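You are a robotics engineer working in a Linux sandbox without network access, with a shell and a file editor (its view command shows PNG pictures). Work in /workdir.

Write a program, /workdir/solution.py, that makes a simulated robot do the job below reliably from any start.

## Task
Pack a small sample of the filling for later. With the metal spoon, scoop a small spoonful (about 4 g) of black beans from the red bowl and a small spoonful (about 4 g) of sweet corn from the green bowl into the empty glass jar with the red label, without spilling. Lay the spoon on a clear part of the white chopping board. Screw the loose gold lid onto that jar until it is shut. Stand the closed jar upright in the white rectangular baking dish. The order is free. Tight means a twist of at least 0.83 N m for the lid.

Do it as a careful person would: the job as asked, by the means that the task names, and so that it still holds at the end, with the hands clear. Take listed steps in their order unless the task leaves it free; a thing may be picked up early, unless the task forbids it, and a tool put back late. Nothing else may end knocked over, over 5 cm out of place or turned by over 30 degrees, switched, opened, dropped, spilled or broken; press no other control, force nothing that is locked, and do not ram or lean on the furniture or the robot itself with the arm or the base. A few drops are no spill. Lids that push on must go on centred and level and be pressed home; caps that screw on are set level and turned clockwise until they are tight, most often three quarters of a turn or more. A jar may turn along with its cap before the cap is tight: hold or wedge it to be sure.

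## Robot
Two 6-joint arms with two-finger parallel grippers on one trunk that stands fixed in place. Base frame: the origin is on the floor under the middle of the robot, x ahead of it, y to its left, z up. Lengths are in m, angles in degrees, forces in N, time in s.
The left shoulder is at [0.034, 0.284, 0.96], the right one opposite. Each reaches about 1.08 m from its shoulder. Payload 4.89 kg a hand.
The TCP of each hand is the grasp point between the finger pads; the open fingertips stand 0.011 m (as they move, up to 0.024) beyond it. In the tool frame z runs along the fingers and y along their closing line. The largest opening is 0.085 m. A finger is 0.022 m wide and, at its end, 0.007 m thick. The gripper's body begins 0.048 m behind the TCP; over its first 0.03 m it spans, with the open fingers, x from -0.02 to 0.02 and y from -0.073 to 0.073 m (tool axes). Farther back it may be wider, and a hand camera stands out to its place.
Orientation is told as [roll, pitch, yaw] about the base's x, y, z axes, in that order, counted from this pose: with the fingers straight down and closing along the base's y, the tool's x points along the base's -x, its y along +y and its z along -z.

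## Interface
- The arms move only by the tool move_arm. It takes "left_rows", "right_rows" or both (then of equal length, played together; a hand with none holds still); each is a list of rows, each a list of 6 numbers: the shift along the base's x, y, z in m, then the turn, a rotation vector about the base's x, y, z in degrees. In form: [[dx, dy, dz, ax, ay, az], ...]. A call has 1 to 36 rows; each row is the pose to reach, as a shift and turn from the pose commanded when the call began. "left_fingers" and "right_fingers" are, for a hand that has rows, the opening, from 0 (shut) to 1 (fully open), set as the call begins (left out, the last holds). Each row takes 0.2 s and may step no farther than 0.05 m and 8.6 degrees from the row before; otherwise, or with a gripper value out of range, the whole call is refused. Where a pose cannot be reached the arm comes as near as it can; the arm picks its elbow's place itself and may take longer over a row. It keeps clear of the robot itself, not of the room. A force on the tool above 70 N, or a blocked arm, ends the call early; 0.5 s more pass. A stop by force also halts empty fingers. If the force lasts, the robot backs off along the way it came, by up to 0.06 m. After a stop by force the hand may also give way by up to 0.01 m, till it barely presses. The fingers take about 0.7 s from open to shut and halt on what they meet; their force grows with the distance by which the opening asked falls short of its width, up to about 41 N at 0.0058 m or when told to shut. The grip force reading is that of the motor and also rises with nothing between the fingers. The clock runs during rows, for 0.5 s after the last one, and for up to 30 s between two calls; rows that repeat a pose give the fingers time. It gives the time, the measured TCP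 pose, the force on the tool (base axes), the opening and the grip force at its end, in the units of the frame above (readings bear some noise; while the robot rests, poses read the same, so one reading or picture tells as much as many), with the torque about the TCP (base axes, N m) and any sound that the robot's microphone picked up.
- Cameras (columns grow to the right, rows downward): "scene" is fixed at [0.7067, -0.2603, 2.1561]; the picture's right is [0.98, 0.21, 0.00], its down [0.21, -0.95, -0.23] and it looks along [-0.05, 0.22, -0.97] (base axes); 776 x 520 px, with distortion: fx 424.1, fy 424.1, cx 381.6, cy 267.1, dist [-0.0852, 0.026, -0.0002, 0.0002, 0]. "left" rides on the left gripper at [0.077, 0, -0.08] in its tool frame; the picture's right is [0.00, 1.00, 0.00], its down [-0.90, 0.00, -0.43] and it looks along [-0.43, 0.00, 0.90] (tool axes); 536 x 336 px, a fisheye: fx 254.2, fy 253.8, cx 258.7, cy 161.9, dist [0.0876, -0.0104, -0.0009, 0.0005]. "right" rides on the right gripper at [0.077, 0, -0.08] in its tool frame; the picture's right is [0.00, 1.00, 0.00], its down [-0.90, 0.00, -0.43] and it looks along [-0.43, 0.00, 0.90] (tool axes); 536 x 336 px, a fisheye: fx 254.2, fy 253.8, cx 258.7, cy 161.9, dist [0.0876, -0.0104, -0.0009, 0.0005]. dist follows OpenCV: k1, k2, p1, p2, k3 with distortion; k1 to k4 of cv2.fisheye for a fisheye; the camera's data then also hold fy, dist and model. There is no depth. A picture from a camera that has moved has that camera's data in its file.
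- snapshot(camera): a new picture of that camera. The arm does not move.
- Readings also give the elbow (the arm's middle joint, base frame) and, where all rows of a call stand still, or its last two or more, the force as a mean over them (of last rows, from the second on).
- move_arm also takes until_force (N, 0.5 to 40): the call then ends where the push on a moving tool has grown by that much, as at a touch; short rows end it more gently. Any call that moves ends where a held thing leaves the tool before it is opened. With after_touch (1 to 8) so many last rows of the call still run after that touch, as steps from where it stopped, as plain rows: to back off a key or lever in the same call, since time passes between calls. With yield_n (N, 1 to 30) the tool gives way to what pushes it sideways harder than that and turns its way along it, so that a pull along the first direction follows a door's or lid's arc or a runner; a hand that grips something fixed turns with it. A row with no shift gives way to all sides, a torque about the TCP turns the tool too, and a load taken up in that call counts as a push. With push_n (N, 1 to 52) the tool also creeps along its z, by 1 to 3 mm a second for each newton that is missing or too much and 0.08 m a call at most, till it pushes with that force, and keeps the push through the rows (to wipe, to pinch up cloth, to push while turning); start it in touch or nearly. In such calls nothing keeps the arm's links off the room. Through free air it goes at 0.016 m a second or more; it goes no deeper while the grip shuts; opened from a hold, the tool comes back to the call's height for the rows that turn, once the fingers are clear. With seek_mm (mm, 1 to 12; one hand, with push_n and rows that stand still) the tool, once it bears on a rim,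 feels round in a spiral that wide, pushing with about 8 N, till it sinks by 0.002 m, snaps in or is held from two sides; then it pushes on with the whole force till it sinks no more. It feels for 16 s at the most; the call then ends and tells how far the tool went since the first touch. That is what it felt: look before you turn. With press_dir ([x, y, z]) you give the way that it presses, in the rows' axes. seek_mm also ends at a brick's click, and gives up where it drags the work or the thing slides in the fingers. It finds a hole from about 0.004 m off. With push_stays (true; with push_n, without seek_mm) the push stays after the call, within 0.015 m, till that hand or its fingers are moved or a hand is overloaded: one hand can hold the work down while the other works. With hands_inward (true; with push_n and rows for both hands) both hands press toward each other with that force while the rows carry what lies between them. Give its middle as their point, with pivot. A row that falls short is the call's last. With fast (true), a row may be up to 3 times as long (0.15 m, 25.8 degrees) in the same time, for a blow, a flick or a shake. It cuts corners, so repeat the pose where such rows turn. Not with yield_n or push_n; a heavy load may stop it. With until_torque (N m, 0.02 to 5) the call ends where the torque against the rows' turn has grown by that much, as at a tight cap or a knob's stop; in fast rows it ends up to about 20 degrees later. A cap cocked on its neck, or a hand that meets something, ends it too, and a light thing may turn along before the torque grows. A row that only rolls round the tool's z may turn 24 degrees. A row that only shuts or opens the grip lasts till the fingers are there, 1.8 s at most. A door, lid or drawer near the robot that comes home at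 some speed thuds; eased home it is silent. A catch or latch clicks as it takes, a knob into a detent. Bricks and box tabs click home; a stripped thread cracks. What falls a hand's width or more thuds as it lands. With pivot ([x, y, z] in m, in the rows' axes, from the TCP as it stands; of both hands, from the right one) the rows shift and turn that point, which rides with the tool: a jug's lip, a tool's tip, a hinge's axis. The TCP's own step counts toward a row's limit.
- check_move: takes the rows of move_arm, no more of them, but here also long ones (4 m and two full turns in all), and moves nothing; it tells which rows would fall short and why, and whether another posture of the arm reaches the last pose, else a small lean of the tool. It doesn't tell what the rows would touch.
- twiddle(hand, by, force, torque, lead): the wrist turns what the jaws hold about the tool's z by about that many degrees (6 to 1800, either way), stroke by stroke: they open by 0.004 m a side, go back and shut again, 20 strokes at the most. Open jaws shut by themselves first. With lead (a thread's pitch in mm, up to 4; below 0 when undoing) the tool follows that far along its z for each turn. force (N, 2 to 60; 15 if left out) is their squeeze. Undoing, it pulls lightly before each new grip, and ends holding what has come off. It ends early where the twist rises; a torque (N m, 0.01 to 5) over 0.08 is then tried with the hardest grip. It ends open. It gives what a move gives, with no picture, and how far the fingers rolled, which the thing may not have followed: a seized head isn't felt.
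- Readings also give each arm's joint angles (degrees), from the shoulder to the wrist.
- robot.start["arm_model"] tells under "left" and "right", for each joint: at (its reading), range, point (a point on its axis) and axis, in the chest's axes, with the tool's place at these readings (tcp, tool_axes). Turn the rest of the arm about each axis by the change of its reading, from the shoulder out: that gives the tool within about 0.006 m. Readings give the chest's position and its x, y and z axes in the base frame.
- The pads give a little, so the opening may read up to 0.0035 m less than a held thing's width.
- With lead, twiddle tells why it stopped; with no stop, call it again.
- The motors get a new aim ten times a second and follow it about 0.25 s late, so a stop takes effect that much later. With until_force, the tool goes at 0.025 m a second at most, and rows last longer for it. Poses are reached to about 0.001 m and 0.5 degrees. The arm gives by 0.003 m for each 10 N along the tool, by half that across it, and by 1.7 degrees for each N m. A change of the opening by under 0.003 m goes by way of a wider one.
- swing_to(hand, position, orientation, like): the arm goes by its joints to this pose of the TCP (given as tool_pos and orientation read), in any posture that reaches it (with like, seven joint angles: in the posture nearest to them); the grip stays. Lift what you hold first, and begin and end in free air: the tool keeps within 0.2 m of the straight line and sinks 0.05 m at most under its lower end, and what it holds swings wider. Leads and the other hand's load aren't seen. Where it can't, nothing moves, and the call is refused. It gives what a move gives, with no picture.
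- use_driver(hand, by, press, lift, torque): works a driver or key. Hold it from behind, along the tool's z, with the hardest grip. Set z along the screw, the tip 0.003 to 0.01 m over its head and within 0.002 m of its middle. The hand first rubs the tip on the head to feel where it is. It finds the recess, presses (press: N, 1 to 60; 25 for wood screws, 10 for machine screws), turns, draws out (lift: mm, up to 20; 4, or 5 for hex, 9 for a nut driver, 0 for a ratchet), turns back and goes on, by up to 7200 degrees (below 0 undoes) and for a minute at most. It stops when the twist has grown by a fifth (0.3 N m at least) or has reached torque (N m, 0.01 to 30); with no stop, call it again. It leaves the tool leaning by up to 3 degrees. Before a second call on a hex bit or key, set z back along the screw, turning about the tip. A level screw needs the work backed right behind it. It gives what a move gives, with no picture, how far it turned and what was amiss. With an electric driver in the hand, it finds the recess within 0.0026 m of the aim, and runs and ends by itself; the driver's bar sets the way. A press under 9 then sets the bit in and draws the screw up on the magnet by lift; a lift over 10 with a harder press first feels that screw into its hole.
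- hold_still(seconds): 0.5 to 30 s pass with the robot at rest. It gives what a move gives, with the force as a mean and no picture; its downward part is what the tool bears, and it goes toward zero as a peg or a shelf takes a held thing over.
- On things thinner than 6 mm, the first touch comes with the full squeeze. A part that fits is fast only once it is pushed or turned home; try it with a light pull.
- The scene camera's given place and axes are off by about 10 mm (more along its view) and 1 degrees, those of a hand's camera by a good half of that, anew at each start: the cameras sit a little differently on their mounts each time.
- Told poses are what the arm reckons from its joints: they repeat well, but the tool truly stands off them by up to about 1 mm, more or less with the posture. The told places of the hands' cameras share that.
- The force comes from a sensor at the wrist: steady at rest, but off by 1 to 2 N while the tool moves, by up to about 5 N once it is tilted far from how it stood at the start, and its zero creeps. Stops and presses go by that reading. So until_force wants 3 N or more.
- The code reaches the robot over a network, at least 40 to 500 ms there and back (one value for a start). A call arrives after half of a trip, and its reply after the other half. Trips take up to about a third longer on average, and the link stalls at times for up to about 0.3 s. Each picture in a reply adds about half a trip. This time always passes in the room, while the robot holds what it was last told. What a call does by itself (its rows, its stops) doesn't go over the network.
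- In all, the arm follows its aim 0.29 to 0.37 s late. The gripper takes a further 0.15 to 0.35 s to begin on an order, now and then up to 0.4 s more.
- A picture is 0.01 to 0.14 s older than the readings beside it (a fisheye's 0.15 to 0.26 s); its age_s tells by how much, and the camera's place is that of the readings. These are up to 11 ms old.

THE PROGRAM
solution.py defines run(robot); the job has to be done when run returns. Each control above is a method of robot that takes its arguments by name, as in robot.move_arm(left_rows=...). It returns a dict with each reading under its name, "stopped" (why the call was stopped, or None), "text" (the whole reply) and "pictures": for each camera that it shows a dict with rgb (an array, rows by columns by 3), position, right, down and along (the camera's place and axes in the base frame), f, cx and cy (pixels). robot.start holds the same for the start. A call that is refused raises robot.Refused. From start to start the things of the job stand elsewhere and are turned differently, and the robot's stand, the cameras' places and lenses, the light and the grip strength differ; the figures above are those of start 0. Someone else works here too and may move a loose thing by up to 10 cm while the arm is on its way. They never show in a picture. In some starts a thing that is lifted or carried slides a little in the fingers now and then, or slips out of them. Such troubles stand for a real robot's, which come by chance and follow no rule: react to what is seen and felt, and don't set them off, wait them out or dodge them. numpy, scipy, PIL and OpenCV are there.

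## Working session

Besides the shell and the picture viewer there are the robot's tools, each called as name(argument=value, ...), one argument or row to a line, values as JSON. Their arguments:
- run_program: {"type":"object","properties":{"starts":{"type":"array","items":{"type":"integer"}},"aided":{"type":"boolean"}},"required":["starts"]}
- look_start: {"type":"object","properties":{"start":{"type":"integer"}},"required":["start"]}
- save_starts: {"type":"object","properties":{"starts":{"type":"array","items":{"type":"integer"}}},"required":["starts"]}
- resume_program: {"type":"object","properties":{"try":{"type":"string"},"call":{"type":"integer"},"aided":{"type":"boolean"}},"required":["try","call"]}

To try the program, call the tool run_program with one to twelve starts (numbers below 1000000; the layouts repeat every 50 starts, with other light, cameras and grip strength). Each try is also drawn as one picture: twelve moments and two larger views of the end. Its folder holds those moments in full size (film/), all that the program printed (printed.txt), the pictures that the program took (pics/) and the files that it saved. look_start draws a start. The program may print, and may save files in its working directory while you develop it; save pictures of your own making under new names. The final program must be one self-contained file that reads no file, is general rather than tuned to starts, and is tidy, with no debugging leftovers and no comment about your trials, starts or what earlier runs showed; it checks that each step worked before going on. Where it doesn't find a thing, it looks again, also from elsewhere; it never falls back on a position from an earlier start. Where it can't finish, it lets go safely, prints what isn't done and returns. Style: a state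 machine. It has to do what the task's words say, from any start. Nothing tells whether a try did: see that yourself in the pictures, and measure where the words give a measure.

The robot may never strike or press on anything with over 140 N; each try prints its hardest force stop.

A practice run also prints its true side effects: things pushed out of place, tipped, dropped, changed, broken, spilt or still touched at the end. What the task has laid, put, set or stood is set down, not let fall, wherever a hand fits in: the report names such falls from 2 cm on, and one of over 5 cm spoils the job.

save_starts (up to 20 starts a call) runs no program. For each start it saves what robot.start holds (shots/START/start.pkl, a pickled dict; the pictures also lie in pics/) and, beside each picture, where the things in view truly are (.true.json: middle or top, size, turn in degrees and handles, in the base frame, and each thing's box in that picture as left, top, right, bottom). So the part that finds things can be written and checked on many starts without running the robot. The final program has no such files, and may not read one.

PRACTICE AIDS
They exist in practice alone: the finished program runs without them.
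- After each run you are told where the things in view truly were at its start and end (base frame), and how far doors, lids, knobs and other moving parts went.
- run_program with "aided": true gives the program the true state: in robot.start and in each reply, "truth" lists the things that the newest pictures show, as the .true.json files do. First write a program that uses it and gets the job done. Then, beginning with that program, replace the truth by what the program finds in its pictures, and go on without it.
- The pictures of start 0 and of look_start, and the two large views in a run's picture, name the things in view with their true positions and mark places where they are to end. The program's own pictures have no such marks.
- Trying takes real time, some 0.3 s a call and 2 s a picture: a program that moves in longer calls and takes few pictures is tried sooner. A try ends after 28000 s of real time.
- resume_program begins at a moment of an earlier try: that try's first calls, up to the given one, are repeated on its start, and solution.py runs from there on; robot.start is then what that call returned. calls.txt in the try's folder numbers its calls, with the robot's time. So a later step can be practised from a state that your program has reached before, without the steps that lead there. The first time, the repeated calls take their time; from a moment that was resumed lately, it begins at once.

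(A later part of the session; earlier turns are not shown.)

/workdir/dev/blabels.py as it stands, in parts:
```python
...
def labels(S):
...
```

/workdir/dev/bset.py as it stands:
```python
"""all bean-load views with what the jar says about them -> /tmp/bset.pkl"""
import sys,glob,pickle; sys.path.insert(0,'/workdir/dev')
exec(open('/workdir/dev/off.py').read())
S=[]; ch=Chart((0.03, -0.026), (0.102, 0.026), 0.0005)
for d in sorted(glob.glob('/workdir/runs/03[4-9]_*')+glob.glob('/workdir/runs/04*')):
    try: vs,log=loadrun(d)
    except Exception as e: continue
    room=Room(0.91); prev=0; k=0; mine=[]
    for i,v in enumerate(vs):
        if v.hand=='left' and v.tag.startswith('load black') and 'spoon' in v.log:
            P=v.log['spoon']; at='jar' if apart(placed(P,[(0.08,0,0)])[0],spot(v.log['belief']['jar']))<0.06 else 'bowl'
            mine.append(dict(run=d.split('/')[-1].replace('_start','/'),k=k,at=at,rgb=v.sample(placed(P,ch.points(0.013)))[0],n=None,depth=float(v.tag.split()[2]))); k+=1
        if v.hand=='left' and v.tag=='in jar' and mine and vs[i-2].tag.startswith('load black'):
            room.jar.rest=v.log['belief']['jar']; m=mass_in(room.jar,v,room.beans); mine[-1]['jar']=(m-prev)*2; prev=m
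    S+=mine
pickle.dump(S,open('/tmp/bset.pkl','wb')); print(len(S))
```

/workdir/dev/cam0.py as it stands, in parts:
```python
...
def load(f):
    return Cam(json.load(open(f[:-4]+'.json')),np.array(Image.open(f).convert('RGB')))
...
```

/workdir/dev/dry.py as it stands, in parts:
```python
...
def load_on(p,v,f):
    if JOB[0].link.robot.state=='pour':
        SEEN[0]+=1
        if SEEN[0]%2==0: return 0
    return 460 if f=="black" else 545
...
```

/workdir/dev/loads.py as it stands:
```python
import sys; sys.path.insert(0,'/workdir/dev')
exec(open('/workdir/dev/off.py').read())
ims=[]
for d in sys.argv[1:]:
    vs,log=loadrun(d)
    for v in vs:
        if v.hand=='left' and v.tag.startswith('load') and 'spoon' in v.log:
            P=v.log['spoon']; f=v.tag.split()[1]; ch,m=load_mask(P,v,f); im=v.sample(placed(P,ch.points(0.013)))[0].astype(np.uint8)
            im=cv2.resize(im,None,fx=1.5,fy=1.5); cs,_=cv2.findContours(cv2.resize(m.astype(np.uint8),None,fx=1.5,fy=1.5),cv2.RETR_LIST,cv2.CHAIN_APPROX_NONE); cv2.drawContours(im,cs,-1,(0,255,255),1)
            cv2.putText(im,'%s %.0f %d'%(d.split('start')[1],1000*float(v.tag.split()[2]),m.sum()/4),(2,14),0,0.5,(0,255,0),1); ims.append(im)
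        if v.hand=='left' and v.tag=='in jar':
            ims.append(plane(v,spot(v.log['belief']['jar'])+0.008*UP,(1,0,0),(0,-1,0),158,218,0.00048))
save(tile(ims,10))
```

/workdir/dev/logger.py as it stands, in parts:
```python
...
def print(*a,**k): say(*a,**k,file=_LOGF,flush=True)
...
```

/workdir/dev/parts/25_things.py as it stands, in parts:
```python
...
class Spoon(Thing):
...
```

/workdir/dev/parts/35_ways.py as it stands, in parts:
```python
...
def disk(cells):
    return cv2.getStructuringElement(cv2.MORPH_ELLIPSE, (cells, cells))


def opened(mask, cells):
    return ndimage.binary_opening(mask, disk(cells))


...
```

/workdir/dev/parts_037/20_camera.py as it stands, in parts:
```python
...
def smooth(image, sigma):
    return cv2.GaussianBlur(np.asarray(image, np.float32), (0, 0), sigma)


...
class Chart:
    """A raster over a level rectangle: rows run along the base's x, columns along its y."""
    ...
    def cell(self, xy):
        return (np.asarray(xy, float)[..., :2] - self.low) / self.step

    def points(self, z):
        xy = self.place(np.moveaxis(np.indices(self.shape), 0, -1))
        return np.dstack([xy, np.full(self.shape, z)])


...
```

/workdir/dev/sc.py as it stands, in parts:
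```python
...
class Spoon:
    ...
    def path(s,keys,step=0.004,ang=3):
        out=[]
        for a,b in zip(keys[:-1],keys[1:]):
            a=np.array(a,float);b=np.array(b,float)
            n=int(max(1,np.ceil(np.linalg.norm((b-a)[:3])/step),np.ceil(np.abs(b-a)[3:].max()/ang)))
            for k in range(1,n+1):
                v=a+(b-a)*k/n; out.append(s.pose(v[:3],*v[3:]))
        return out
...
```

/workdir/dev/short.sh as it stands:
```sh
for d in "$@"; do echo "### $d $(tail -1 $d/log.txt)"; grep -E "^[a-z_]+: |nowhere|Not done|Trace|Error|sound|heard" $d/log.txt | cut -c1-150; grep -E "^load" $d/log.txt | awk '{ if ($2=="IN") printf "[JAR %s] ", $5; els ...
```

```bash
cd /workdir; cat > /tmp/chk.py <<'EOF'
import sys; sys.path.insert(0,'/workdir/dev')
exec(open('/workdir/dev/off.py').read()); from blabels import labels
S=pickle.load(open('/tmp/bset.pkl','rb')); N=labels(S); ch=Chart((0.03, -0.026), (0.102, 0.026), 0.0005); pts=ch.points(0.013)
rim = np.concatenate([Spoon.edge[10:], (Spoon.edge[10:] * (1, -1, 1))[::-1]])
inside = cv2.fillPoly(np.zeros(ch.shape, np.uint8), [np.round(ch.cell(rim)[:, ::-1]).astype(np.int32)], 1) > 0
I=sorted(N); n=np.array([N[i] for i in I]); A=np.array([beans_on(S[i]['rgb'],inside,pts[...,0]<0.06).sum()/4 for i in I]); g=4*(A/460)**1.3
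for k in sorted(set(n)): print(k,(n==k).sum(),'mean %.2f min %.2f max %.2f'%(g[n==k].mean(),g[n==k].min(),g[n==k].max()), 'over crumb',(g[n==k]>0.07).sum())
EOF
python3 /tmp/chk.py
python3 - <<'EOF'
p='/workdir/dev/loads.py'; s=open(p).read()
s=s.replace("ims=[]\n","""ims=[]; M=[None]
def keep(f):
    def g(*a): M[0]=f(*a); return M[0]
    return g
beans_on,corn_on=keep(beans_on),keep(corn_on)
def load_mask(P,v,f): load_on(P,v,f); return Chart((0.03, -0.026), (0.102, 0.026), 0.0005),M[0]
""",1); open(p,'w').write(s)
EOF
```

```text
0 107 mean 0.00 min 0.00 max 0.35 over crumb 2
1 17 mean 0.28 min 0.12 max 0.70 over crumb 17
2 19 mean 0.73 min 0.38 max 1.55 over crumb 19
3 16 mean 1.33 min 0.90 max 1.99 over crumb 16
4 4 mean 1.60 min 1.18 max 2.21 over crumb 4
5 7 mean 2.66 min 2.25 max 3.24 over crumb 7
6 8 mean 3.08 min 2.20 max 3.95 over crumb 8
7 8 mean 3.49 min 2.68 max 4.19 over crumb 8
8 10 mean 4.42 min 3.23 max 5.35 over crumb 10
9 12 mean 4.23 min 3.20 max 5.71 over crumb 12
10 4 mean 4.44 min 3.65 max 5.27 over crumb 4
11 4 mean 5.42 min 4.80 max 6.38 over crumb 4
12 2 mean 5.51 min 5.40 max 5.63 over crumb 2
13 2 mean 5.79 min 5.13 max 6.44 over crumb 2
15 2 mean 6.55 min 5.33 max 7.76 over crumb 2
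```

run_program(
  starts=[215,205,200,213,251,252,253,254],
)

```text
start 215: the program ran to its end; ended at 501 s after 174 calls; force stops 0; side effects: none; picture: runs/038_start215/film.png
truly, at the start (base frame, m): spoon middle [0.541, 0.529, 0.919], turned 106.0 degrees; bean bowl middle [0.596, 0.196, 0.947], turned 0.0 degrees; sauce jar middle [0.516, 0.043, 0.989], turned 69.0 degrees; corn bowl middle [0.599, -0.112, 0.946], turned 82.0 degrees; chopping board top [0.91, -0.27, 0.919], turned -88.0 degrees; dish top [0.95, 0.144, 0.916], turned -152.0 degrees; lid middle [0.55, -0.3, 0.917], turned -90.0 degrees
truly, at the end (base frame, m): spoon middle [0.833, -0.228, 0.928], turned 78.0 degrees; bean bowl middle [0.596, 0.196, 0.947], turned 0.0 degrees; sauce jar middle [0.942, 0.161, 0.995], turned 15.0 degrees; corn bowl middle [0.599, -0.112, 0.946], turned 82.0 degrees; chopping board top [0.91, -0.27, 0.919], turned -88.0 degrees; dish top [0.95, 0.144, 0.916], turned -152.0 degrees; lid middle [0.942, 0.161, 1.071], turned 39.0 degrees; jalapeno piece middle [0.937, -0.19, 0.923], turned -90.0 degrees; jalapeno piece middle [0.922, -0.207, 0.922], turned -92.0 degrees; jalapeno piece middle [0.937, -0.209, 0.924], turned -90.0 degrees; baking dish middle [0.95, 0.144, 0.94], turned -152.0 degrees; jalapeno piece middle [0.927, -0.22, 0.922], turned -90.0 degrees; jalapeno piece middle [0.929, -0.257, 0.926], turned -74.0 degrees; chopping board middle [0.91, -0.25, 0.914], turned -88.0 degrees; jalapeno piece middle [0.927, -0.266, 0.927], turned -91.0 degrees; jalapeno piece middle [0.912, -0.271, 0.928], turned -99.0 degrees
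truly, parts that move: kitchen scale tare button slides from 0 (shut) to 2 (open) mm: -0 at the start, -0 to -0 on the way, -0 at the end; top drawer unit drawer slides from 0 (shut) to 475 (open) mm: 0 at the start, 0 to 0 on the way, 0 at the end; second drawer unit drawer slides from 0 (shut) to 475 (open) mm: 0 at the start, 0 to 0 on the way, 0 at the end; dial turns from 0 (shut) to 355 (open) degrees: 0 at the start, 0 to 0 on the way, 0 at the end
['jar in the dish', 'lid tight', 'spoon on the board']

start 205: the program ran to its end; ended at 462 s after 168 calls; force stops 0; side effects: none; picture: runs/038_start205/film.png
truly, at the start (base frame, m): spoon middle [0.637, 0.455, 0.919], turned 77.0 degrees; bean bowl middle [0.512, 0.343, 0.947], turned 96.0 degrees; sauce jar middle [0.702, 0.042, 0.989], turned -40.0 degrees; corn bowl middle [0.557, -0.143, 0.946], turned -174.0 degrees; chopping board top [0.91, -0.27, 0.919], turned -88.0 degrees; dish top [0.931, 0.178, 0.916], turned -80.0 degrees
truly, at the end (base frame, m): spoon middle [0.833, -0.227, 0.928], turned 77.0 degrees; bean bowl middle [0.512, 0.343, 0.947], turned 96.0 degrees; sauce jar middle [0.91, 0.175, 0.995], turned -36.0 degrees; corn bowl middle [0.557, -0.143, 0.946], turned -174.0 degrees; chopping board top [0.91, -0.27, 0.919], turned -88.0 degrees; lid middle [0.91, 0.175, 1.07], turned 95.0 degrees; jalapeno piece middle [0.937, -0.19, 0.923], turned -90.0 degrees; baking dish middle [0.931, 0.178, 0.94], turned -80.0 degrees; chopping board middle [0.91, -0.25, 0.914], turned -88.0 degrees; jalapeno piece middle [0.891, -0.327, 0.923], turned -90.0 degrees; lid middle [1.235, -0.015, 1.004], turned -102.0 degrees; cumin jar middle [1.235, -0.015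, 0.96], turned -102.0 degrees; lid middle [1.25, -0.1, 1.004], turned -85.0 degrees; whole jalapeno middle [1.074, -0.309, 0.922], turned -92.0 degrees; chilli jar middle [1.25, -0.1, 0.96], turned -85.0 degrees; salt shaker middle [1.265, 0.06, 0.954], turned -90.0 degrees
truly, parts that move: dial turns from 0 (shut) to 355 (open) degrees: 0 at the start, 0 to 0 on the way, 0 at the end
['jar in the dish', 'lid tight', 'spoon on the board']

start 200: the program ran to its end; ended at 568 s after 190 calls; force stops 0; side effects: none; picture: runs/038_start200/film.png
truly, at the start (base frame, m): spoon middle [0.528, 0.421, 0.919], turned 85.0 degrees; bean bowl middle [0.582, 0.153, 0.947], turned -169.0 degrees; sauce jar middle [0.566, 0.024, 0.989], turned 94.0 degrees; corn bowl middle [0.667, -0.171, 0.946], turned 27.0 degrees; chopping board top [0.96, -0.27, 0.919], turned -88.0 degrees; dish top [0.941, 0.169, 0.916], turned 78.0 degrees; lid middle [0.6, -0.3, 0.917], turned -90.0 degrees
truly, at the end (base frame, m): spoon middle [0.883, -0.228, 0.928], turned 77.0 degrees; bean bowl middle [0.582, 0.153, 0.947], turned -169.0 degrees; sauce jar middle [0.92, 0.173, 0.995], turned 106.0 degrees; corn bowl middle [0.667, -0.171, 0.946], turned 27.0 degrees; chopping board top [0.96, -0.27, 0.919], turned -88.0 degrees; lid middle [0.92, 0.173, 1.07], turned 0.0 degrees; jalapeno piece middle [0.987, -0.19, 0.923], turned -90.0 degrees; baking dish middle [0.941, 0.169, 0.94], turned 78.0 degrees; chopping board middle [0.96, -0.25, 0.914], turned -88.0 degrees; jalapeno piece middle [1.047, -0.295, 0.922], turned -91.0 degrees; lid middle [1.285, -0.015, 1.004], turned -102.0 degrees; whole jalapeno middle [1.124, -0.309, 0.922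], turned -92.0 degrees; cumin jar middle [1.285, -0.015, 0.96], turned -102.0 degrees; lid middle [1.3, -0.1, 1.004], turned -85.0 degrees
truly, parts that move: top drawer unit drawer slides from 0 (shut) to 475 (open) mm: 0 at the start, 0 to 0 on the way, 0 at the end; second drawer unit drawer slides from 0 (shut) to 475 (open) mm: 0 at the start, 0 to 0 on the way, 0 at the end; dial turns from 0 (shut) to 355 (open) degrees: 0 at the start, 0 to 0 on the way, 0 at the end
['jar in the dish', 'lid tight', 'spoon on the board']

start 213: the program ran to its end; ended at 543 s after 180 calls; force stops 0; side effects: none; picture: runs/038_start213/film.png
truly, at the start (base frame, m): spoon middle [0.638, 0.454, 0.919], turned 85.0 degrees; bean bowl middle [0.683, 0.143, 0.947], turned -111.0 degrees; sauce jar middle [0.614, -0.008, 0.989], turned 179.0 degrees; corn bowl middle [0.678, -0.24, 0.946], turned -2.0 degrees; chopping board top [0.96, -0.32, 0.919], turned -88.0 degrees; dish top [0.89, 0.174, 0.916], turned -87.0 degrees
truly, at the end (base frame, m): spoon middle [0.878, -0.28, 0.928], turned 77.0 degrees; bean bowl middle [0.683, 0.143, 0.947], turned -111.0 degrees; sauce jar middle [0.869, 0.212, 0.995], turned 163.0 degrees; corn bowl middle [0.678, -0.24, 0.946], turned -2.0 degrees; chopping board top [0.96, -0.32, 0.919], turned -88.0 degrees; dish top [0.89, 0.174, 0.916], turned -87.0 degrees; lid middle [0.869, 0.212, 1.07], turned 74.0 degrees; baking dish middle [0.89, 0.174, 0.94], turned -87.0 degrees; jalapeno piece middle [0.987, -0.24, 0.923], turned -90.0 degrees; chopping board middle [0.96, -0.3, 0.914], turned -88.0 degrees; jalapeno piece middle [1.047, -0.345, 0.922], turned -91.0 degrees; jalapeno piece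 middle [1.001, -0.374, 0.921], turned -91.0 degrees
truly, parts that move: kitchen scale tare button slides from 0 (shut) to 2 (open) mm: -0 at the start, -0 to -0 on the way, -0 at the end; top drawer unit drawer slides from 0 (shut) to 475 (open) mm: 0 at the start, 0 to 0 on the way, 0 at the end; dial turns from 0 (shut) to 355 (open) degrees: 0 at the start, 0 to 0 on the way, 0 at the end
['jar in the dish', 'lid tight', 'spoon on the board']

start 251: the program ran to its end; ended at 414 s after 145 calls; force stops 0; side effects: none; picture: runs/038_start251/film.png
truly, at the start (base frame, m): spoon middle [0.633, 0.449, 0.919], turned -125.0 degrees; bean bowl middle [0.672, 0.132, 0.947], turned 162.0 degrees; sauce jar middle [0.664, -0.024, 0.989], turned -84.0 degrees; corn bowl middle [0.708, -0.234, 0.946], turned -180.0 degrees; chopping board top [0.96, -0.27, 0.919], turned -88.0 degrees; dish top [0.97, 0.233, 0.916], turned -140.0 degrees; lid middle [0.6, -0.3, 0.917], turned -90.0 degrees
truly, at the end (base frame, m): spoon middle [0.88, -0.23, 0.928], turned 77.0 degrees; bean bowl middle [0.672, 0.132, 0.947], turned 162.0 degrees; sauce jar middle [0.956, 0.251, 0.995], turned -123.0 degrees; corn bowl middle [0.708, -0.234, 0.946], turned -180.0 degrees; chopping board top [0.96, -0.27, 0.919], turned -88.0 degrees; dish top [0.97, 0.233, 0.916], turned -141.0 degrees; lid middle [0.956, 0.251, 1.071], turned 55.0 degrees; baking dish middle [0.97, 0.233, 0.94], turned -141.0 degrees; jalapeno piece middle [0.987, -0.19, 0.923], turned -90.0 degrees; jalapeno piece middle [0.972, -0.206, 0.922], turned -92.0 degrees; jalapeno piece middle [0.95, -0.228, 0.928], turned -99.0 degrees; jalapeno piece middle [0.958, -0.221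, 0.922], turned -89.0 degrees; jalapeno piece middle [0.968, -0.223, 0.923], turned -90.0 degrees; jalapeno piece middle [0.958, -0.231, 0.927], turned -87.0 degrees; jalapeno piece middle [0.945, -0.231, 0.922], turned -94.0 degrees; jalapeno piece middle [0.949, -0.241, 0.926], turned -68.0 degrees
truly, parts that move: top drawer unit drawer slides from 0 (shut) to 475 (open) mm: 0 at the start, 0 to 0 on the way, 0 at the end; second drawer unit drawer slides from 0 (shut) to 475 (open) mm: 0 at the start, 0 to 0 on the way, 0 at the end; dial turns from 0 (shut) to 355 (open) degrees: 0 at the start, 0 to 0 on the way, 0 at the end
['jar in the dish', 'lid tight', 'spoon on the board']

start 252: the program ran to its end; ended at 497 s after 188 calls; force stops 0; side effects: none; picture: runs/038_start252/film.png
truly, at the start (base frame, m): spoon middle [0.518, 0.526, 0.919], turned -25.0 degrees; bean bowl middle [0.499, 0.377, 0.947], turned -96.0 degrees; sauce jar middle [0.636, 0.082, 0.989], turned 81.0 degrees; corn bowl middle [0.658, -0.103, 0.946], turned -93.0 degrees; chopping board top [0.91, -0.22, 0.919], turned -88.0 degrees; dish top [0.904, 0.23, 0.916], turned 169.0 degrees; lid middle [0.55, -0.25, 0.917], turned -90.0 degrees
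truly, at the end (base frame, m): spoon middle [0.833, -0.181, 0.928], turned 77.0 degrees; bean bowl middle [0.499, 0.377, 0.947], turned -96.0 degrees; sauce jar middle [0.908, 0.248, 0.995], turned 4.0 degrees; corn bowl middle [0.658, -0.103, 0.946], turned -93.0 degrees; chopping board top [0.91, -0.22, 0.919], turned -88.0 degrees; dish top [0.904, 0.23, 0.916], turned 169.0 degrees; lid middle [0.908, 0.248, 1.07], turned 13.0 degrees; baking dish middle [0.904, 0.23, 0.94], turned 169.0 degrees; jalapeno piece middle [0.937, -0.14, 0.923], turned -90.0 degrees; jalapeno piece middle [0.922, -0.156, 0.922], turned -92.0 degrees; jalapeno piece middle [0.9, -0.178, 0.928], turned -99.0 degrees; jalapeno piece middle [0.908, -0.171, 0.922], turned -89.0 degrees; jalapeno piece middle [0.937, -0.158, 0.924], turned -90.0 degrees; jalapeno piece middle [0.895, -0.181, 0.922], turned -94.0 degrees; jalapeno piece middle [0.908, -0.181, 0.927], turned -87.0 degrees; jalapeno piece middle [0.924, -0.176, 0.929], turned -86.0 degrees
truly, parts that move: gas range front left knob turns from 0 (shut) to 160 (open) degrees: 0 at the start, 0 to 0 on the way, 0 at the end; dial turns from 0 (shut) to 355 (open) degrees: 0 at the start, 0 to 0 on the way, 0 at the end
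['jar in the dish', 'lid tight', 'spoon on the board']

start 253: the program ran to its end; ended at 582 s after 196 calls; force stops 0; side effects: none; picture: runs/038_start253/film.png
truly, at the start (base frame, m): spoon middle [0.573, 0.405, 0.919], turned 3.0 degrees; bean bowl middle [0.551, 0.199, 0.947], turned 18.0 degrees; sauce jar middle [0.576, 0.054, 0.989], turned 46.0 degrees; corn bowl middle [0.674, -0.201, 0.946], turned 29.0 degrees; chopping board top [0.91, -0.27, 0.919], turned -88.0 degrees; dish top [0.944, 0.211, 0.916], turned -158.0 degrees; lid middle [0.55, -0.3, 0.917], turned -90.0 degrees
truly, at the end (base frame, m): spoon middle [0.832, -0.246, 0.928], turned 78.0 degrees; bean bowl middle [0.551, 0.199, 0.947], turned 18.0 degrees; sauce jar middle [0.934, 0.234, 0.995], turned 5.0 degrees; corn bowl middle [0.674, -0.201, 0.946], turned 29.0 degrees; chopping board top [0.91, -0.27, 0.919], turned -88.0 degrees; dish top [0.944, 0.211, 0.916], turned -158.0 degrees
truly, parts that move: kitchen scale tare button slides from 0 (shut) to 2 (open) mm: -0 at the start, -0 to -0 on the way, -0 at the end; dial turns from 0 (shut) to 355 (open) degrees: 0 at the start, 0 to 0 on the way, 0 at the end
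['jar in the dish', 'lid tight', 'spoon on the board']

start 254: the program ran to its end; ended at 571 s after 202 calls; force stops 0; side effects: none; picture: runs/038_start254/film.png
truly, at the start (base frame, m): spoon middle [0.576, 0.582, 0.919], turned 123.0 degrees; bean bowl middle [0.463, 0.24, 0.947], turned -66.0 degrees; sauce jar middle [0.576, 0.081, 0.989], turned -84.0 degrees; corn bowl middle [0.629, -0.149, 0.946], turned -20.0 degrees; chopping board top [0.86, -0.22, 0.919], turned -88.0 degrees; dish top [0.886, 0.254, 0.916], turned -52.0 degrees; lid middle [0.5, -0.25, 0.917], turned -90.0 degrees
truly, at the end (base frame, m): spoon middle [0.781, -0.175, 0.928], turned 78.0 degrees; bean bowl middle [0.463, 0.24, 0.947], turned -66.0 degrees; sauce jar middle [0.868, 0.24, 0.995], turned 36.0 degrees; corn bowl middle [0.629, -0.149, 0.946], turned -20.0 degrees; chopping board top [0.86, -0.22, 0.919], turned -88.0 degrees; lid middle [0.868, 0.24, 1.071], turned -150.0 degrees; baking dish middle [0.886, 0.254, 0.94], turned -52.0 degrees; jalapeno piece middle [0.887, -0.14, 0.923], turned -90.0 degrees; jalapeno piece middle [0.863, -0.196, 0.929], turned 175.0 degrees; chopping board middle [0.86, -0.2, 0.914], turned -88.0 degrees; jalapeno piece middle [0.836, -0.213, 0.927], turned -91.0 degrees; jalapeno piece middle [0.862, -0.221, 0.928], turned -99.0 degrees; jalapeno piece middle [0.863, -0.235, 0.928], turned -66.0 degrees; jalapeno piece middle [0.821, -0.261, 0.928], turned -113.0 degrees; lid middle [1.185, 0.035, 1.004], turned -102.0 degrees; jalapeno piece middle [0.833, -0.265, 0.932], turned -87.0 degrees
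truly, parts that move: top drawer unit drawer slides from 0 (shut) to 475 (open) mm: 0 at the start, 0 to 0 on the way, 0 at the end; second drawer unit drawer slides from 0 (shut) to 475 (open) mm: 0 at the start, 0 to 0 on the way, 0 at the end; dial turns from 0 (shut) to 355 (open) degrees: 0 at the start, 0 to 0 on the way, 0 at the end
['jar in the dish', 'lid tight', 'spoon on the board']
```

```bash
cd /workdir; sh dev/short.sh runs/038_*; python3 dev/injar.py runs/038_*
```

```text
### runs/038_start200 end t=568
b0.00@5 b4.61@5 b3.38@4.6 j1.62 j0.00 [JAR 2.00] b0.00@4.6 b3.34@4.6 b0.35@3.7 b0.59@4.8 b1.35@5.9 j0.85 j0.44 j0.00 [JAR 3.37] c0.00@5 c2.92@5 c3.90@5.8 j3.54 j0.00 [JAR 5.17] 
pick_spoon pass_spoon scoop pour scoop pour scoop pour … 
### runs/038_start205 end t=462
pick_spoon: the spoon is not squarely between the fingers
b0.08@5 b5.78@5 b0.09@3.8 b0.86@6.5 b1.98@8.7 b4.36@10.1 j5.21 j0.00 [JAR 6.34] c0.00@5 c4.33@5 j3.99 j0.00 [JAR 5.14] 
pick_spoon recover pick_spoon pass_spoon scoop pour scoop pour … 
### runs/038_start213 end t=542
pick_spoon: the spoon is not squarely between the fingers
b0.00@5 b8.16@5 b0.44@2.2 b2.53@4.7 b1.96@5.7 b5.66@7.1 b3.92@6 j3.05 j0.61 j0.00 [JAR 3.64] c0.00@5 c3.70@5 j3.06 j0.00 [JAR 3.55] 
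pick_spoon recover pick_spoon pass_spoon scoop pour scoop pour … 
### runs/038_start215 end t=501
b0.00@5 b5.80@5 b1.57@3.7 b4.98@5.4 b4.16@4.8 j3.09 j1.68 j0.00 [JAR 3.93] c0.00@5 c4.97@5 c0.59@4.3 c3.45@6.7 j3.39 j0.00 [JAR 6.02] 
pick_spoon pass_spoon scoop pour scoop pour … 
### runs/038_start251 end t=414
b0.00@5 b3.93@5 j2.49 j0.00 [JAR 3.95] c0.00@5 c4.37@5 j3.83 j0.00 [JAR 4.10] 
pick_spoon pass_spoon scoop pour scoop pour … 
### runs/038_start252 end t=497
b0.00@5 b6.17@5 b2.67@3.5 b3.94@4.4 j2.78 j0.00 [JAR 2.68] b0.00@4.4 b3.54@4.4 b0.28@2.8 j0.22 j0.00 [JAR 3.21] c0.00@5 c4.64@5 c2.18@4.6 c3.72@5.8 j3.18 j0.00 [JAR 2.68] 
pick_spoon pass_spoon scoop pour scoop pour scoop pour … 
### runs/038_start253 end t=582
b0.00@5 b4.28@5 j3.28 j0.51 j0.00 [JAR 4.45] c0.00@5 c1.81@5 c2.07@6.5 c2.92@7.9 j2.68 j0.00 [JAR 3.55] c0.00@7.9 c4.90@7.9 c1.90@5.1 c1.17@4.3 j0.73 j1.68 j0.00 [JAR 4.95] 
pick_spoon pass_spoon scoop pour scoop pour scoop pour … 
### runs/038_start254 end t=571
b0.00@5 b5.77@5 b2.58@3.8 b4.83@4.8 b3.49@4.2 j3.09 j0.00 [JAR 3.01] b0.00@4.2 b2.19@4.2 b1.65@3.3 b1.68@2.8 b0.00@2.2 b0.00@2.8 b0.00@3.5 b0.52@4.1 j0.49 j0.00 [JAR 3.63] c0.00@5 c3.64@5 j3.33 j0.00 [JAR 2.97] 
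pick_spoon pass_spoon scoop pour scoop pour scoop pour … 
```

View /tmp/a.png

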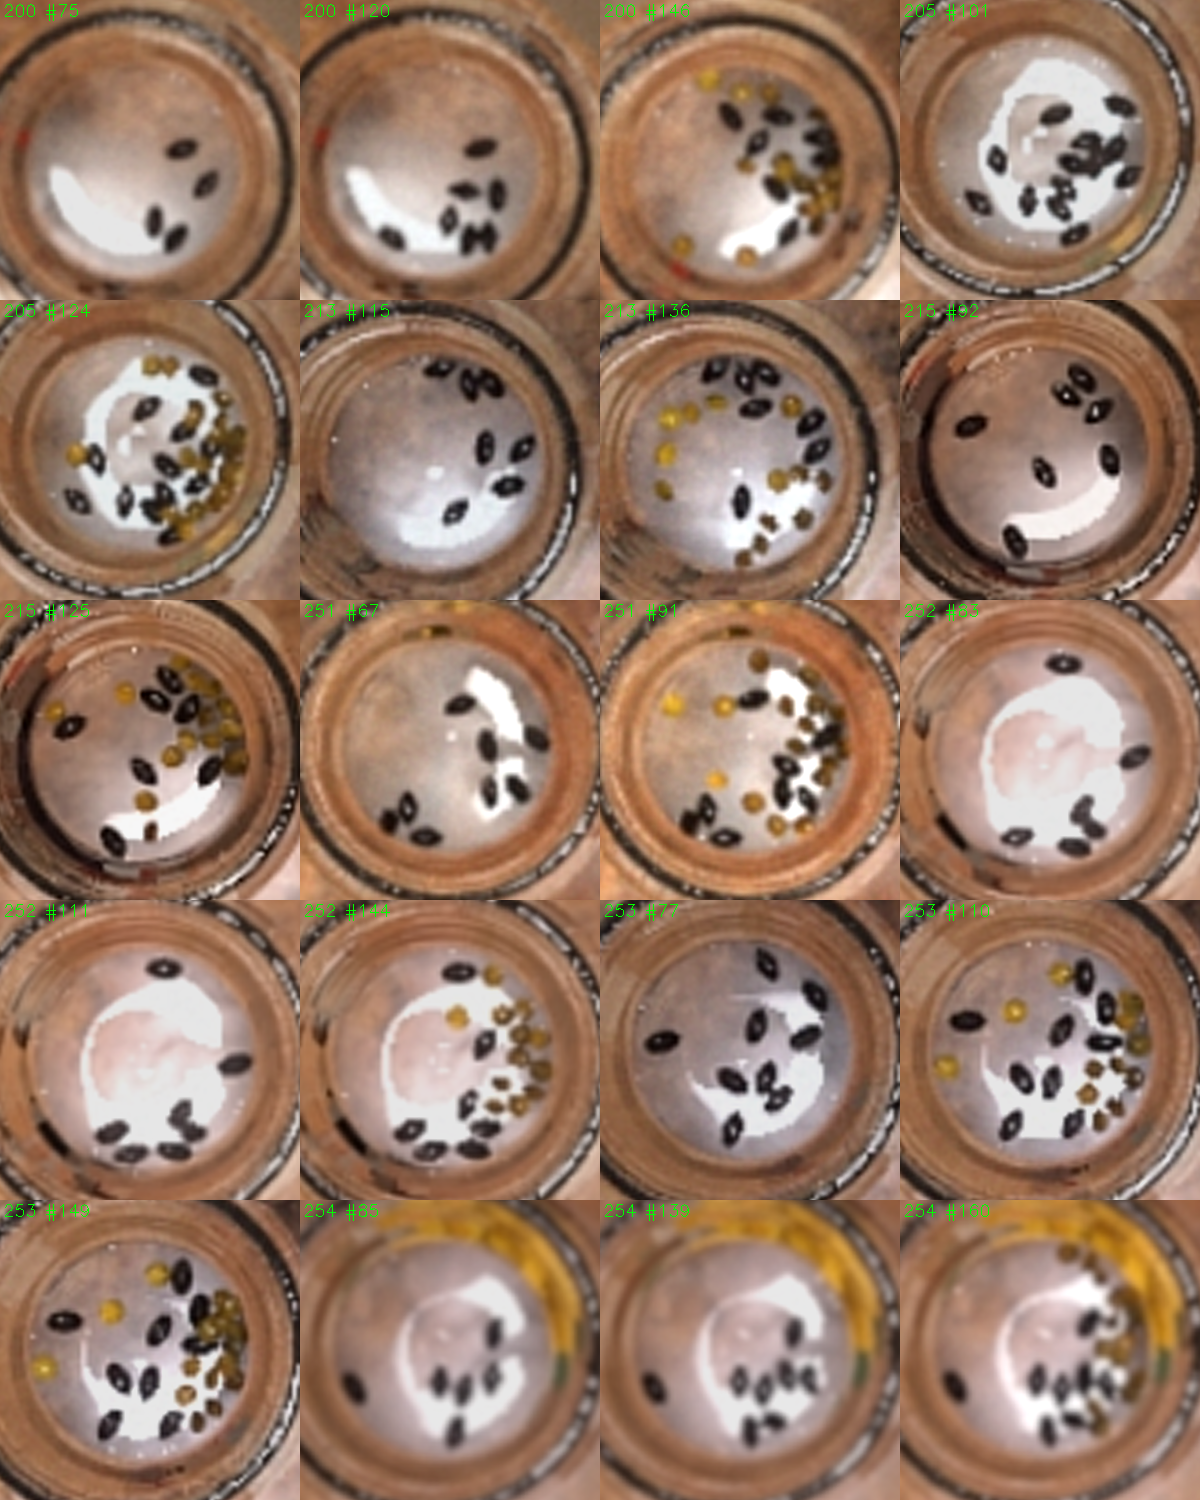

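```bash
cd /workdir; python3 dev/loads.py runs/038_start205 runs/038_start200 runs/038_start253
```

```text
(no output)
```

View /tmp/a.png

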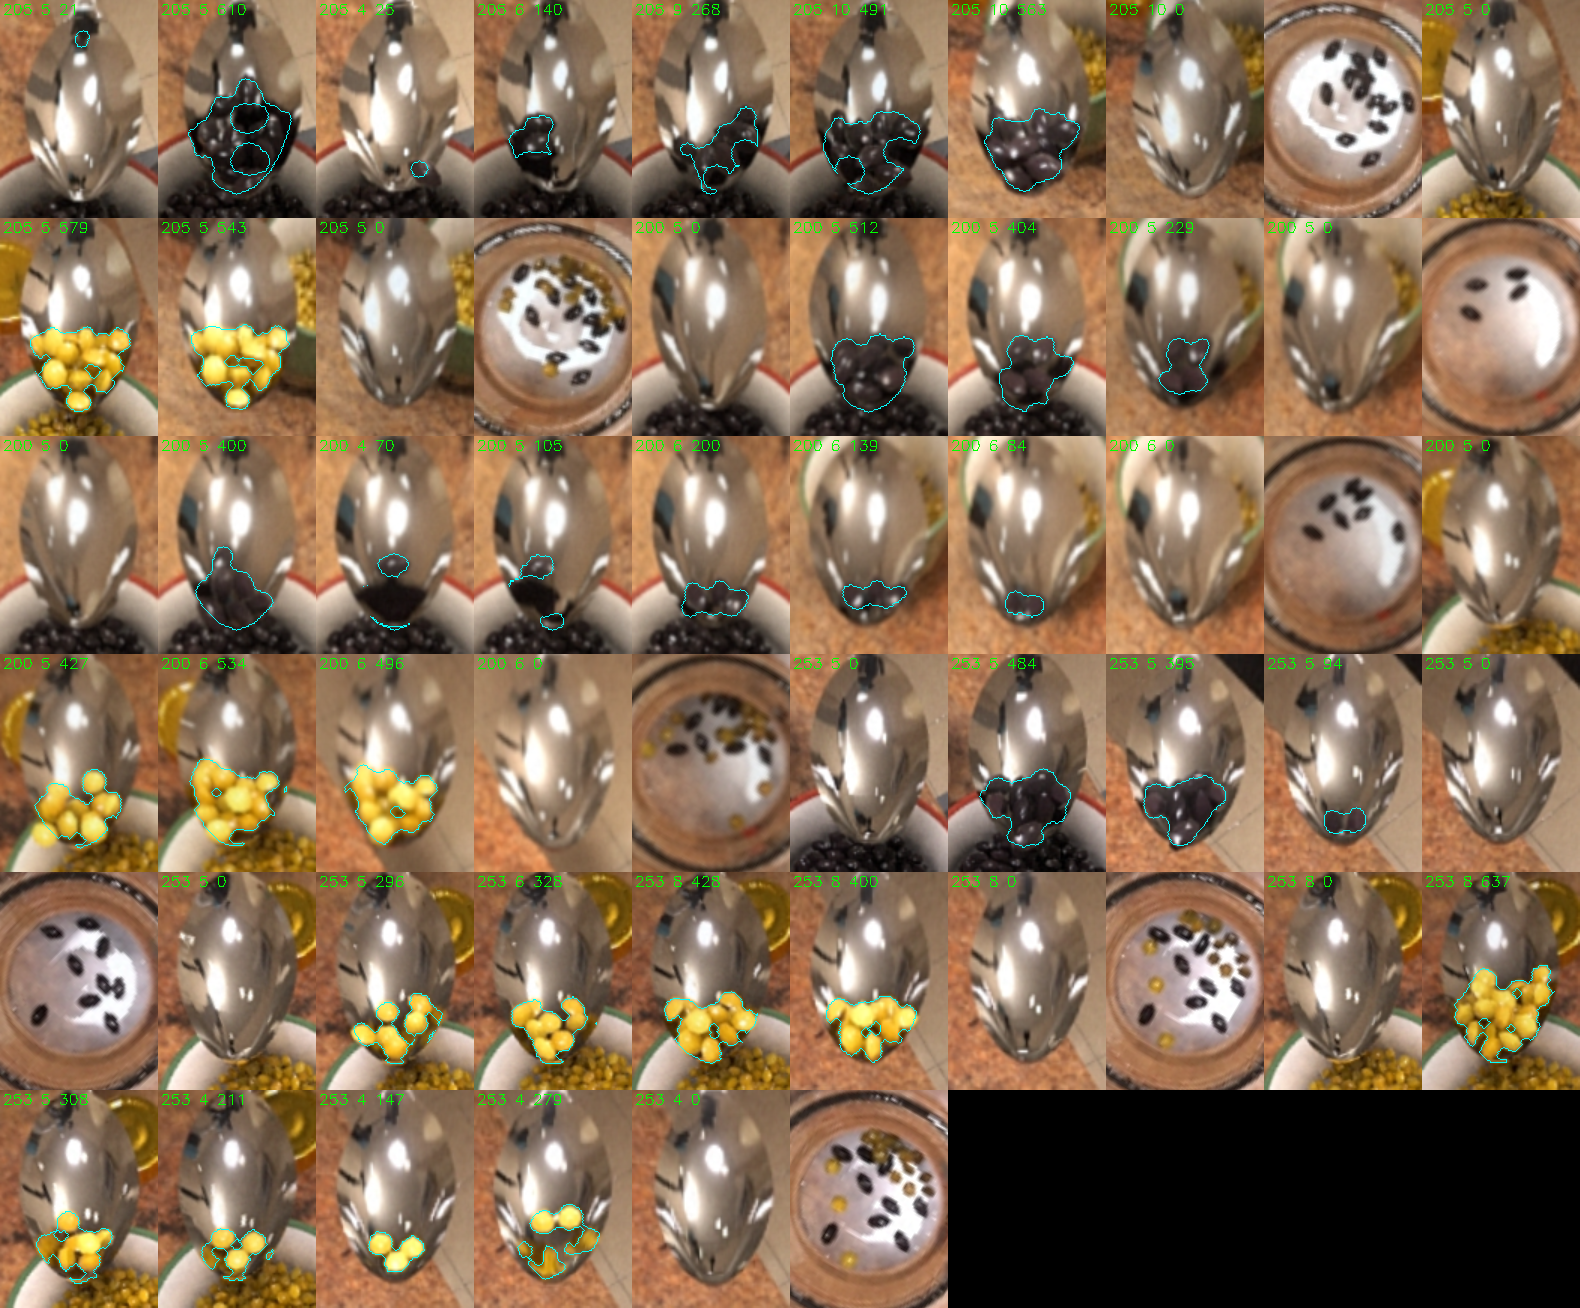

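```bash
cd /workdir; python3 dev/bset.py; cat > /tmp/chk2.py <<'EOF'
import sys; sys.path.insert(0,'/workdir/dev')
exec(open('/workdir/dev/off.py').read()); from blabels import labels
S=pickle.load(open('/tmp/bset.pkl','rb')); N=labels(S); ch=Chart((0.03, -0.026), (0.102, 0.026), 0.0005); pts=ch.points(0.013)
rim = np.concatenate([Spoon.edge[10:], (Spoon.edge[10:] * (1, -1, 1))[::-1]])
inside = cv2.fillPoly(np.zeros(ch.shape, np.uint8), [np.round(ch.cell(rim)[:, ::-1]).astype(np.int32)], 1) > 0
def two(rgb):
    shade = np.log(smooth(rgb, 1.5) + 6)
    shade -= np.median(shade[inside & (pts[...,0]<0.06)], axis=0)
    light, purple = shade.mean(2), shade @ (0.33, -1.0, 0.67)
    covered = opened(ndimage.binary_closing((purple > 0.045) & (light < -0.25), disk(9)) & inside, 9)
    return covered.sum()/4,(covered & ~ndimage.binary_dilation(opened(light < -1.45, 9), disk(9))).sum()/4
for i,s in enumerate(S):
    if s['run']=='038/205' and s['k'] in(5,6): N[i]=14
I=sorted(N); n=np.array([N[i] for i in I]); AB=np.array([two(S[i]['rgb']) for i in I])
for j in np.argsort(AB[:,1]):
    if AB[j,0]-AB[j,1]>25 and AB[j,1]>120: print(S[I[j]]['run'],S[I[j]]['at'],n[j],AB[j].round(),'g %.1f %.1f'%tuple(4*(AB[j]/460)**1.3))
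for at in('bowl','jar'):
    m=np.array([S[i]['at']==at for i in I])&(n>=4)
    for name,A in(('kept',AB[:,1]),('switch300',np.where(AB[:,1]>300,AB[:,0],AB[:,1])),('switch380',np.where(AB[:,1]>380,AB[:,0],AB[:,1])),('all',AB[:,0])):
        k=np.polyfit(np.log(A[m]/460),np.log(n[m]/8),1); e=np.log(n[m]/8)-np.polyval(k,np.log(A[m]/460)); e2=np.log(n[m]/8)-1.3*np.log(A[m]/460)
        print(at,name,m.sum(),k.round(2),'sd %.3f'%e.std(),'with 1.3: mean %.3f sd %.3f max %.2f'%(e2.mean(),e2.std(),e2.max()))
EOF
python3 /tmp/chk2.py
```

```text
393
035/168 bowl 1 [284. 121.] g 2.1 0.7
037/213 jar 2 [323. 132.] g 2.5 0.8
037/209 bowl 2 [196. 166.] g 1.3 1.1
037/213 jar 3 [234. 184.] g 1.7 1.2
037/215 jar 3 [438. 194.] g 3.8 1.3
037/210 bowl 2 [488. 220.] g 4.3 1.5
037/206 bowl 2 [289. 222.] g 2.2 1.6
037/213 bowl 3 [331. 232.] g 2.6 1.6
037/215 bowl 3 [591. 269.] g 5.5 2.0
036/168 bowl 5 [587. 304.] g 5.5 2.3
036/168 jar 5 [485. 349.] g 4.3 2.8
036/211 bowl 7 [424. 364.] g 3.6 3.0
037/208 jar 7 [456. 392.] g 4.0 3.2
036/219 bowl 6 [471. 401.] g 4.1 3.3
038/254 bowl 6 [473. 414.] g 4.1 3.5
036/166 bowl 9 [485. 424.] g 4.3 3.6
034/150 jar 8 [480. 437.] g 4.2 3.7
037/208 bowl 7 [537. 473.] g 4.9 4.2
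036/214 bowl 7 [542. 476.] g 4.9 4.2
038/205 bowl 14 [625. 492.] g 6.0 4.4
034/150 bowl 8 [624. 546.] g 5.9 5.0
037/205 bowl 15 [698. 574.] g 6.9 5.3
bowl kept 37 [ 1.14 -0.07] sd 0.206 with 1.3: mean -0.075 sd 0.210 max 0.47
bowl switch300 37 [ 1.13 -0.14] sd 0.212 with 1.3: mean -0.153 sd 0.216 max 0.29
bowl switch380 37 [ 1.13 -0.12] sd 0.192 with 1.3: mean -0.125 sd 0.196 max 0.29
bowl all 37 [ 1.13 -0.14] sd 0.212 with 1.3: mean -0.153 sd 0.216 max 0.29
jar kept 36 [1.09 0.11] sd 0.139 with 1.3: mean 0.140 sd 0.152 max 0.53
jar switch300 36 [1.02 0.08] sd 0.172 with 1.3: mean 0.119 sd 0.191 max 0.53
jar switch380 36 [1.07 0.1 ] sd 0.145 with 1.3: mean 0.131 sd 0.160 max 0.53
jar all 36 [1.02 0.08] sd 0.172 with 1.3: mean 0.119 sd 0.191 max 0.53
```

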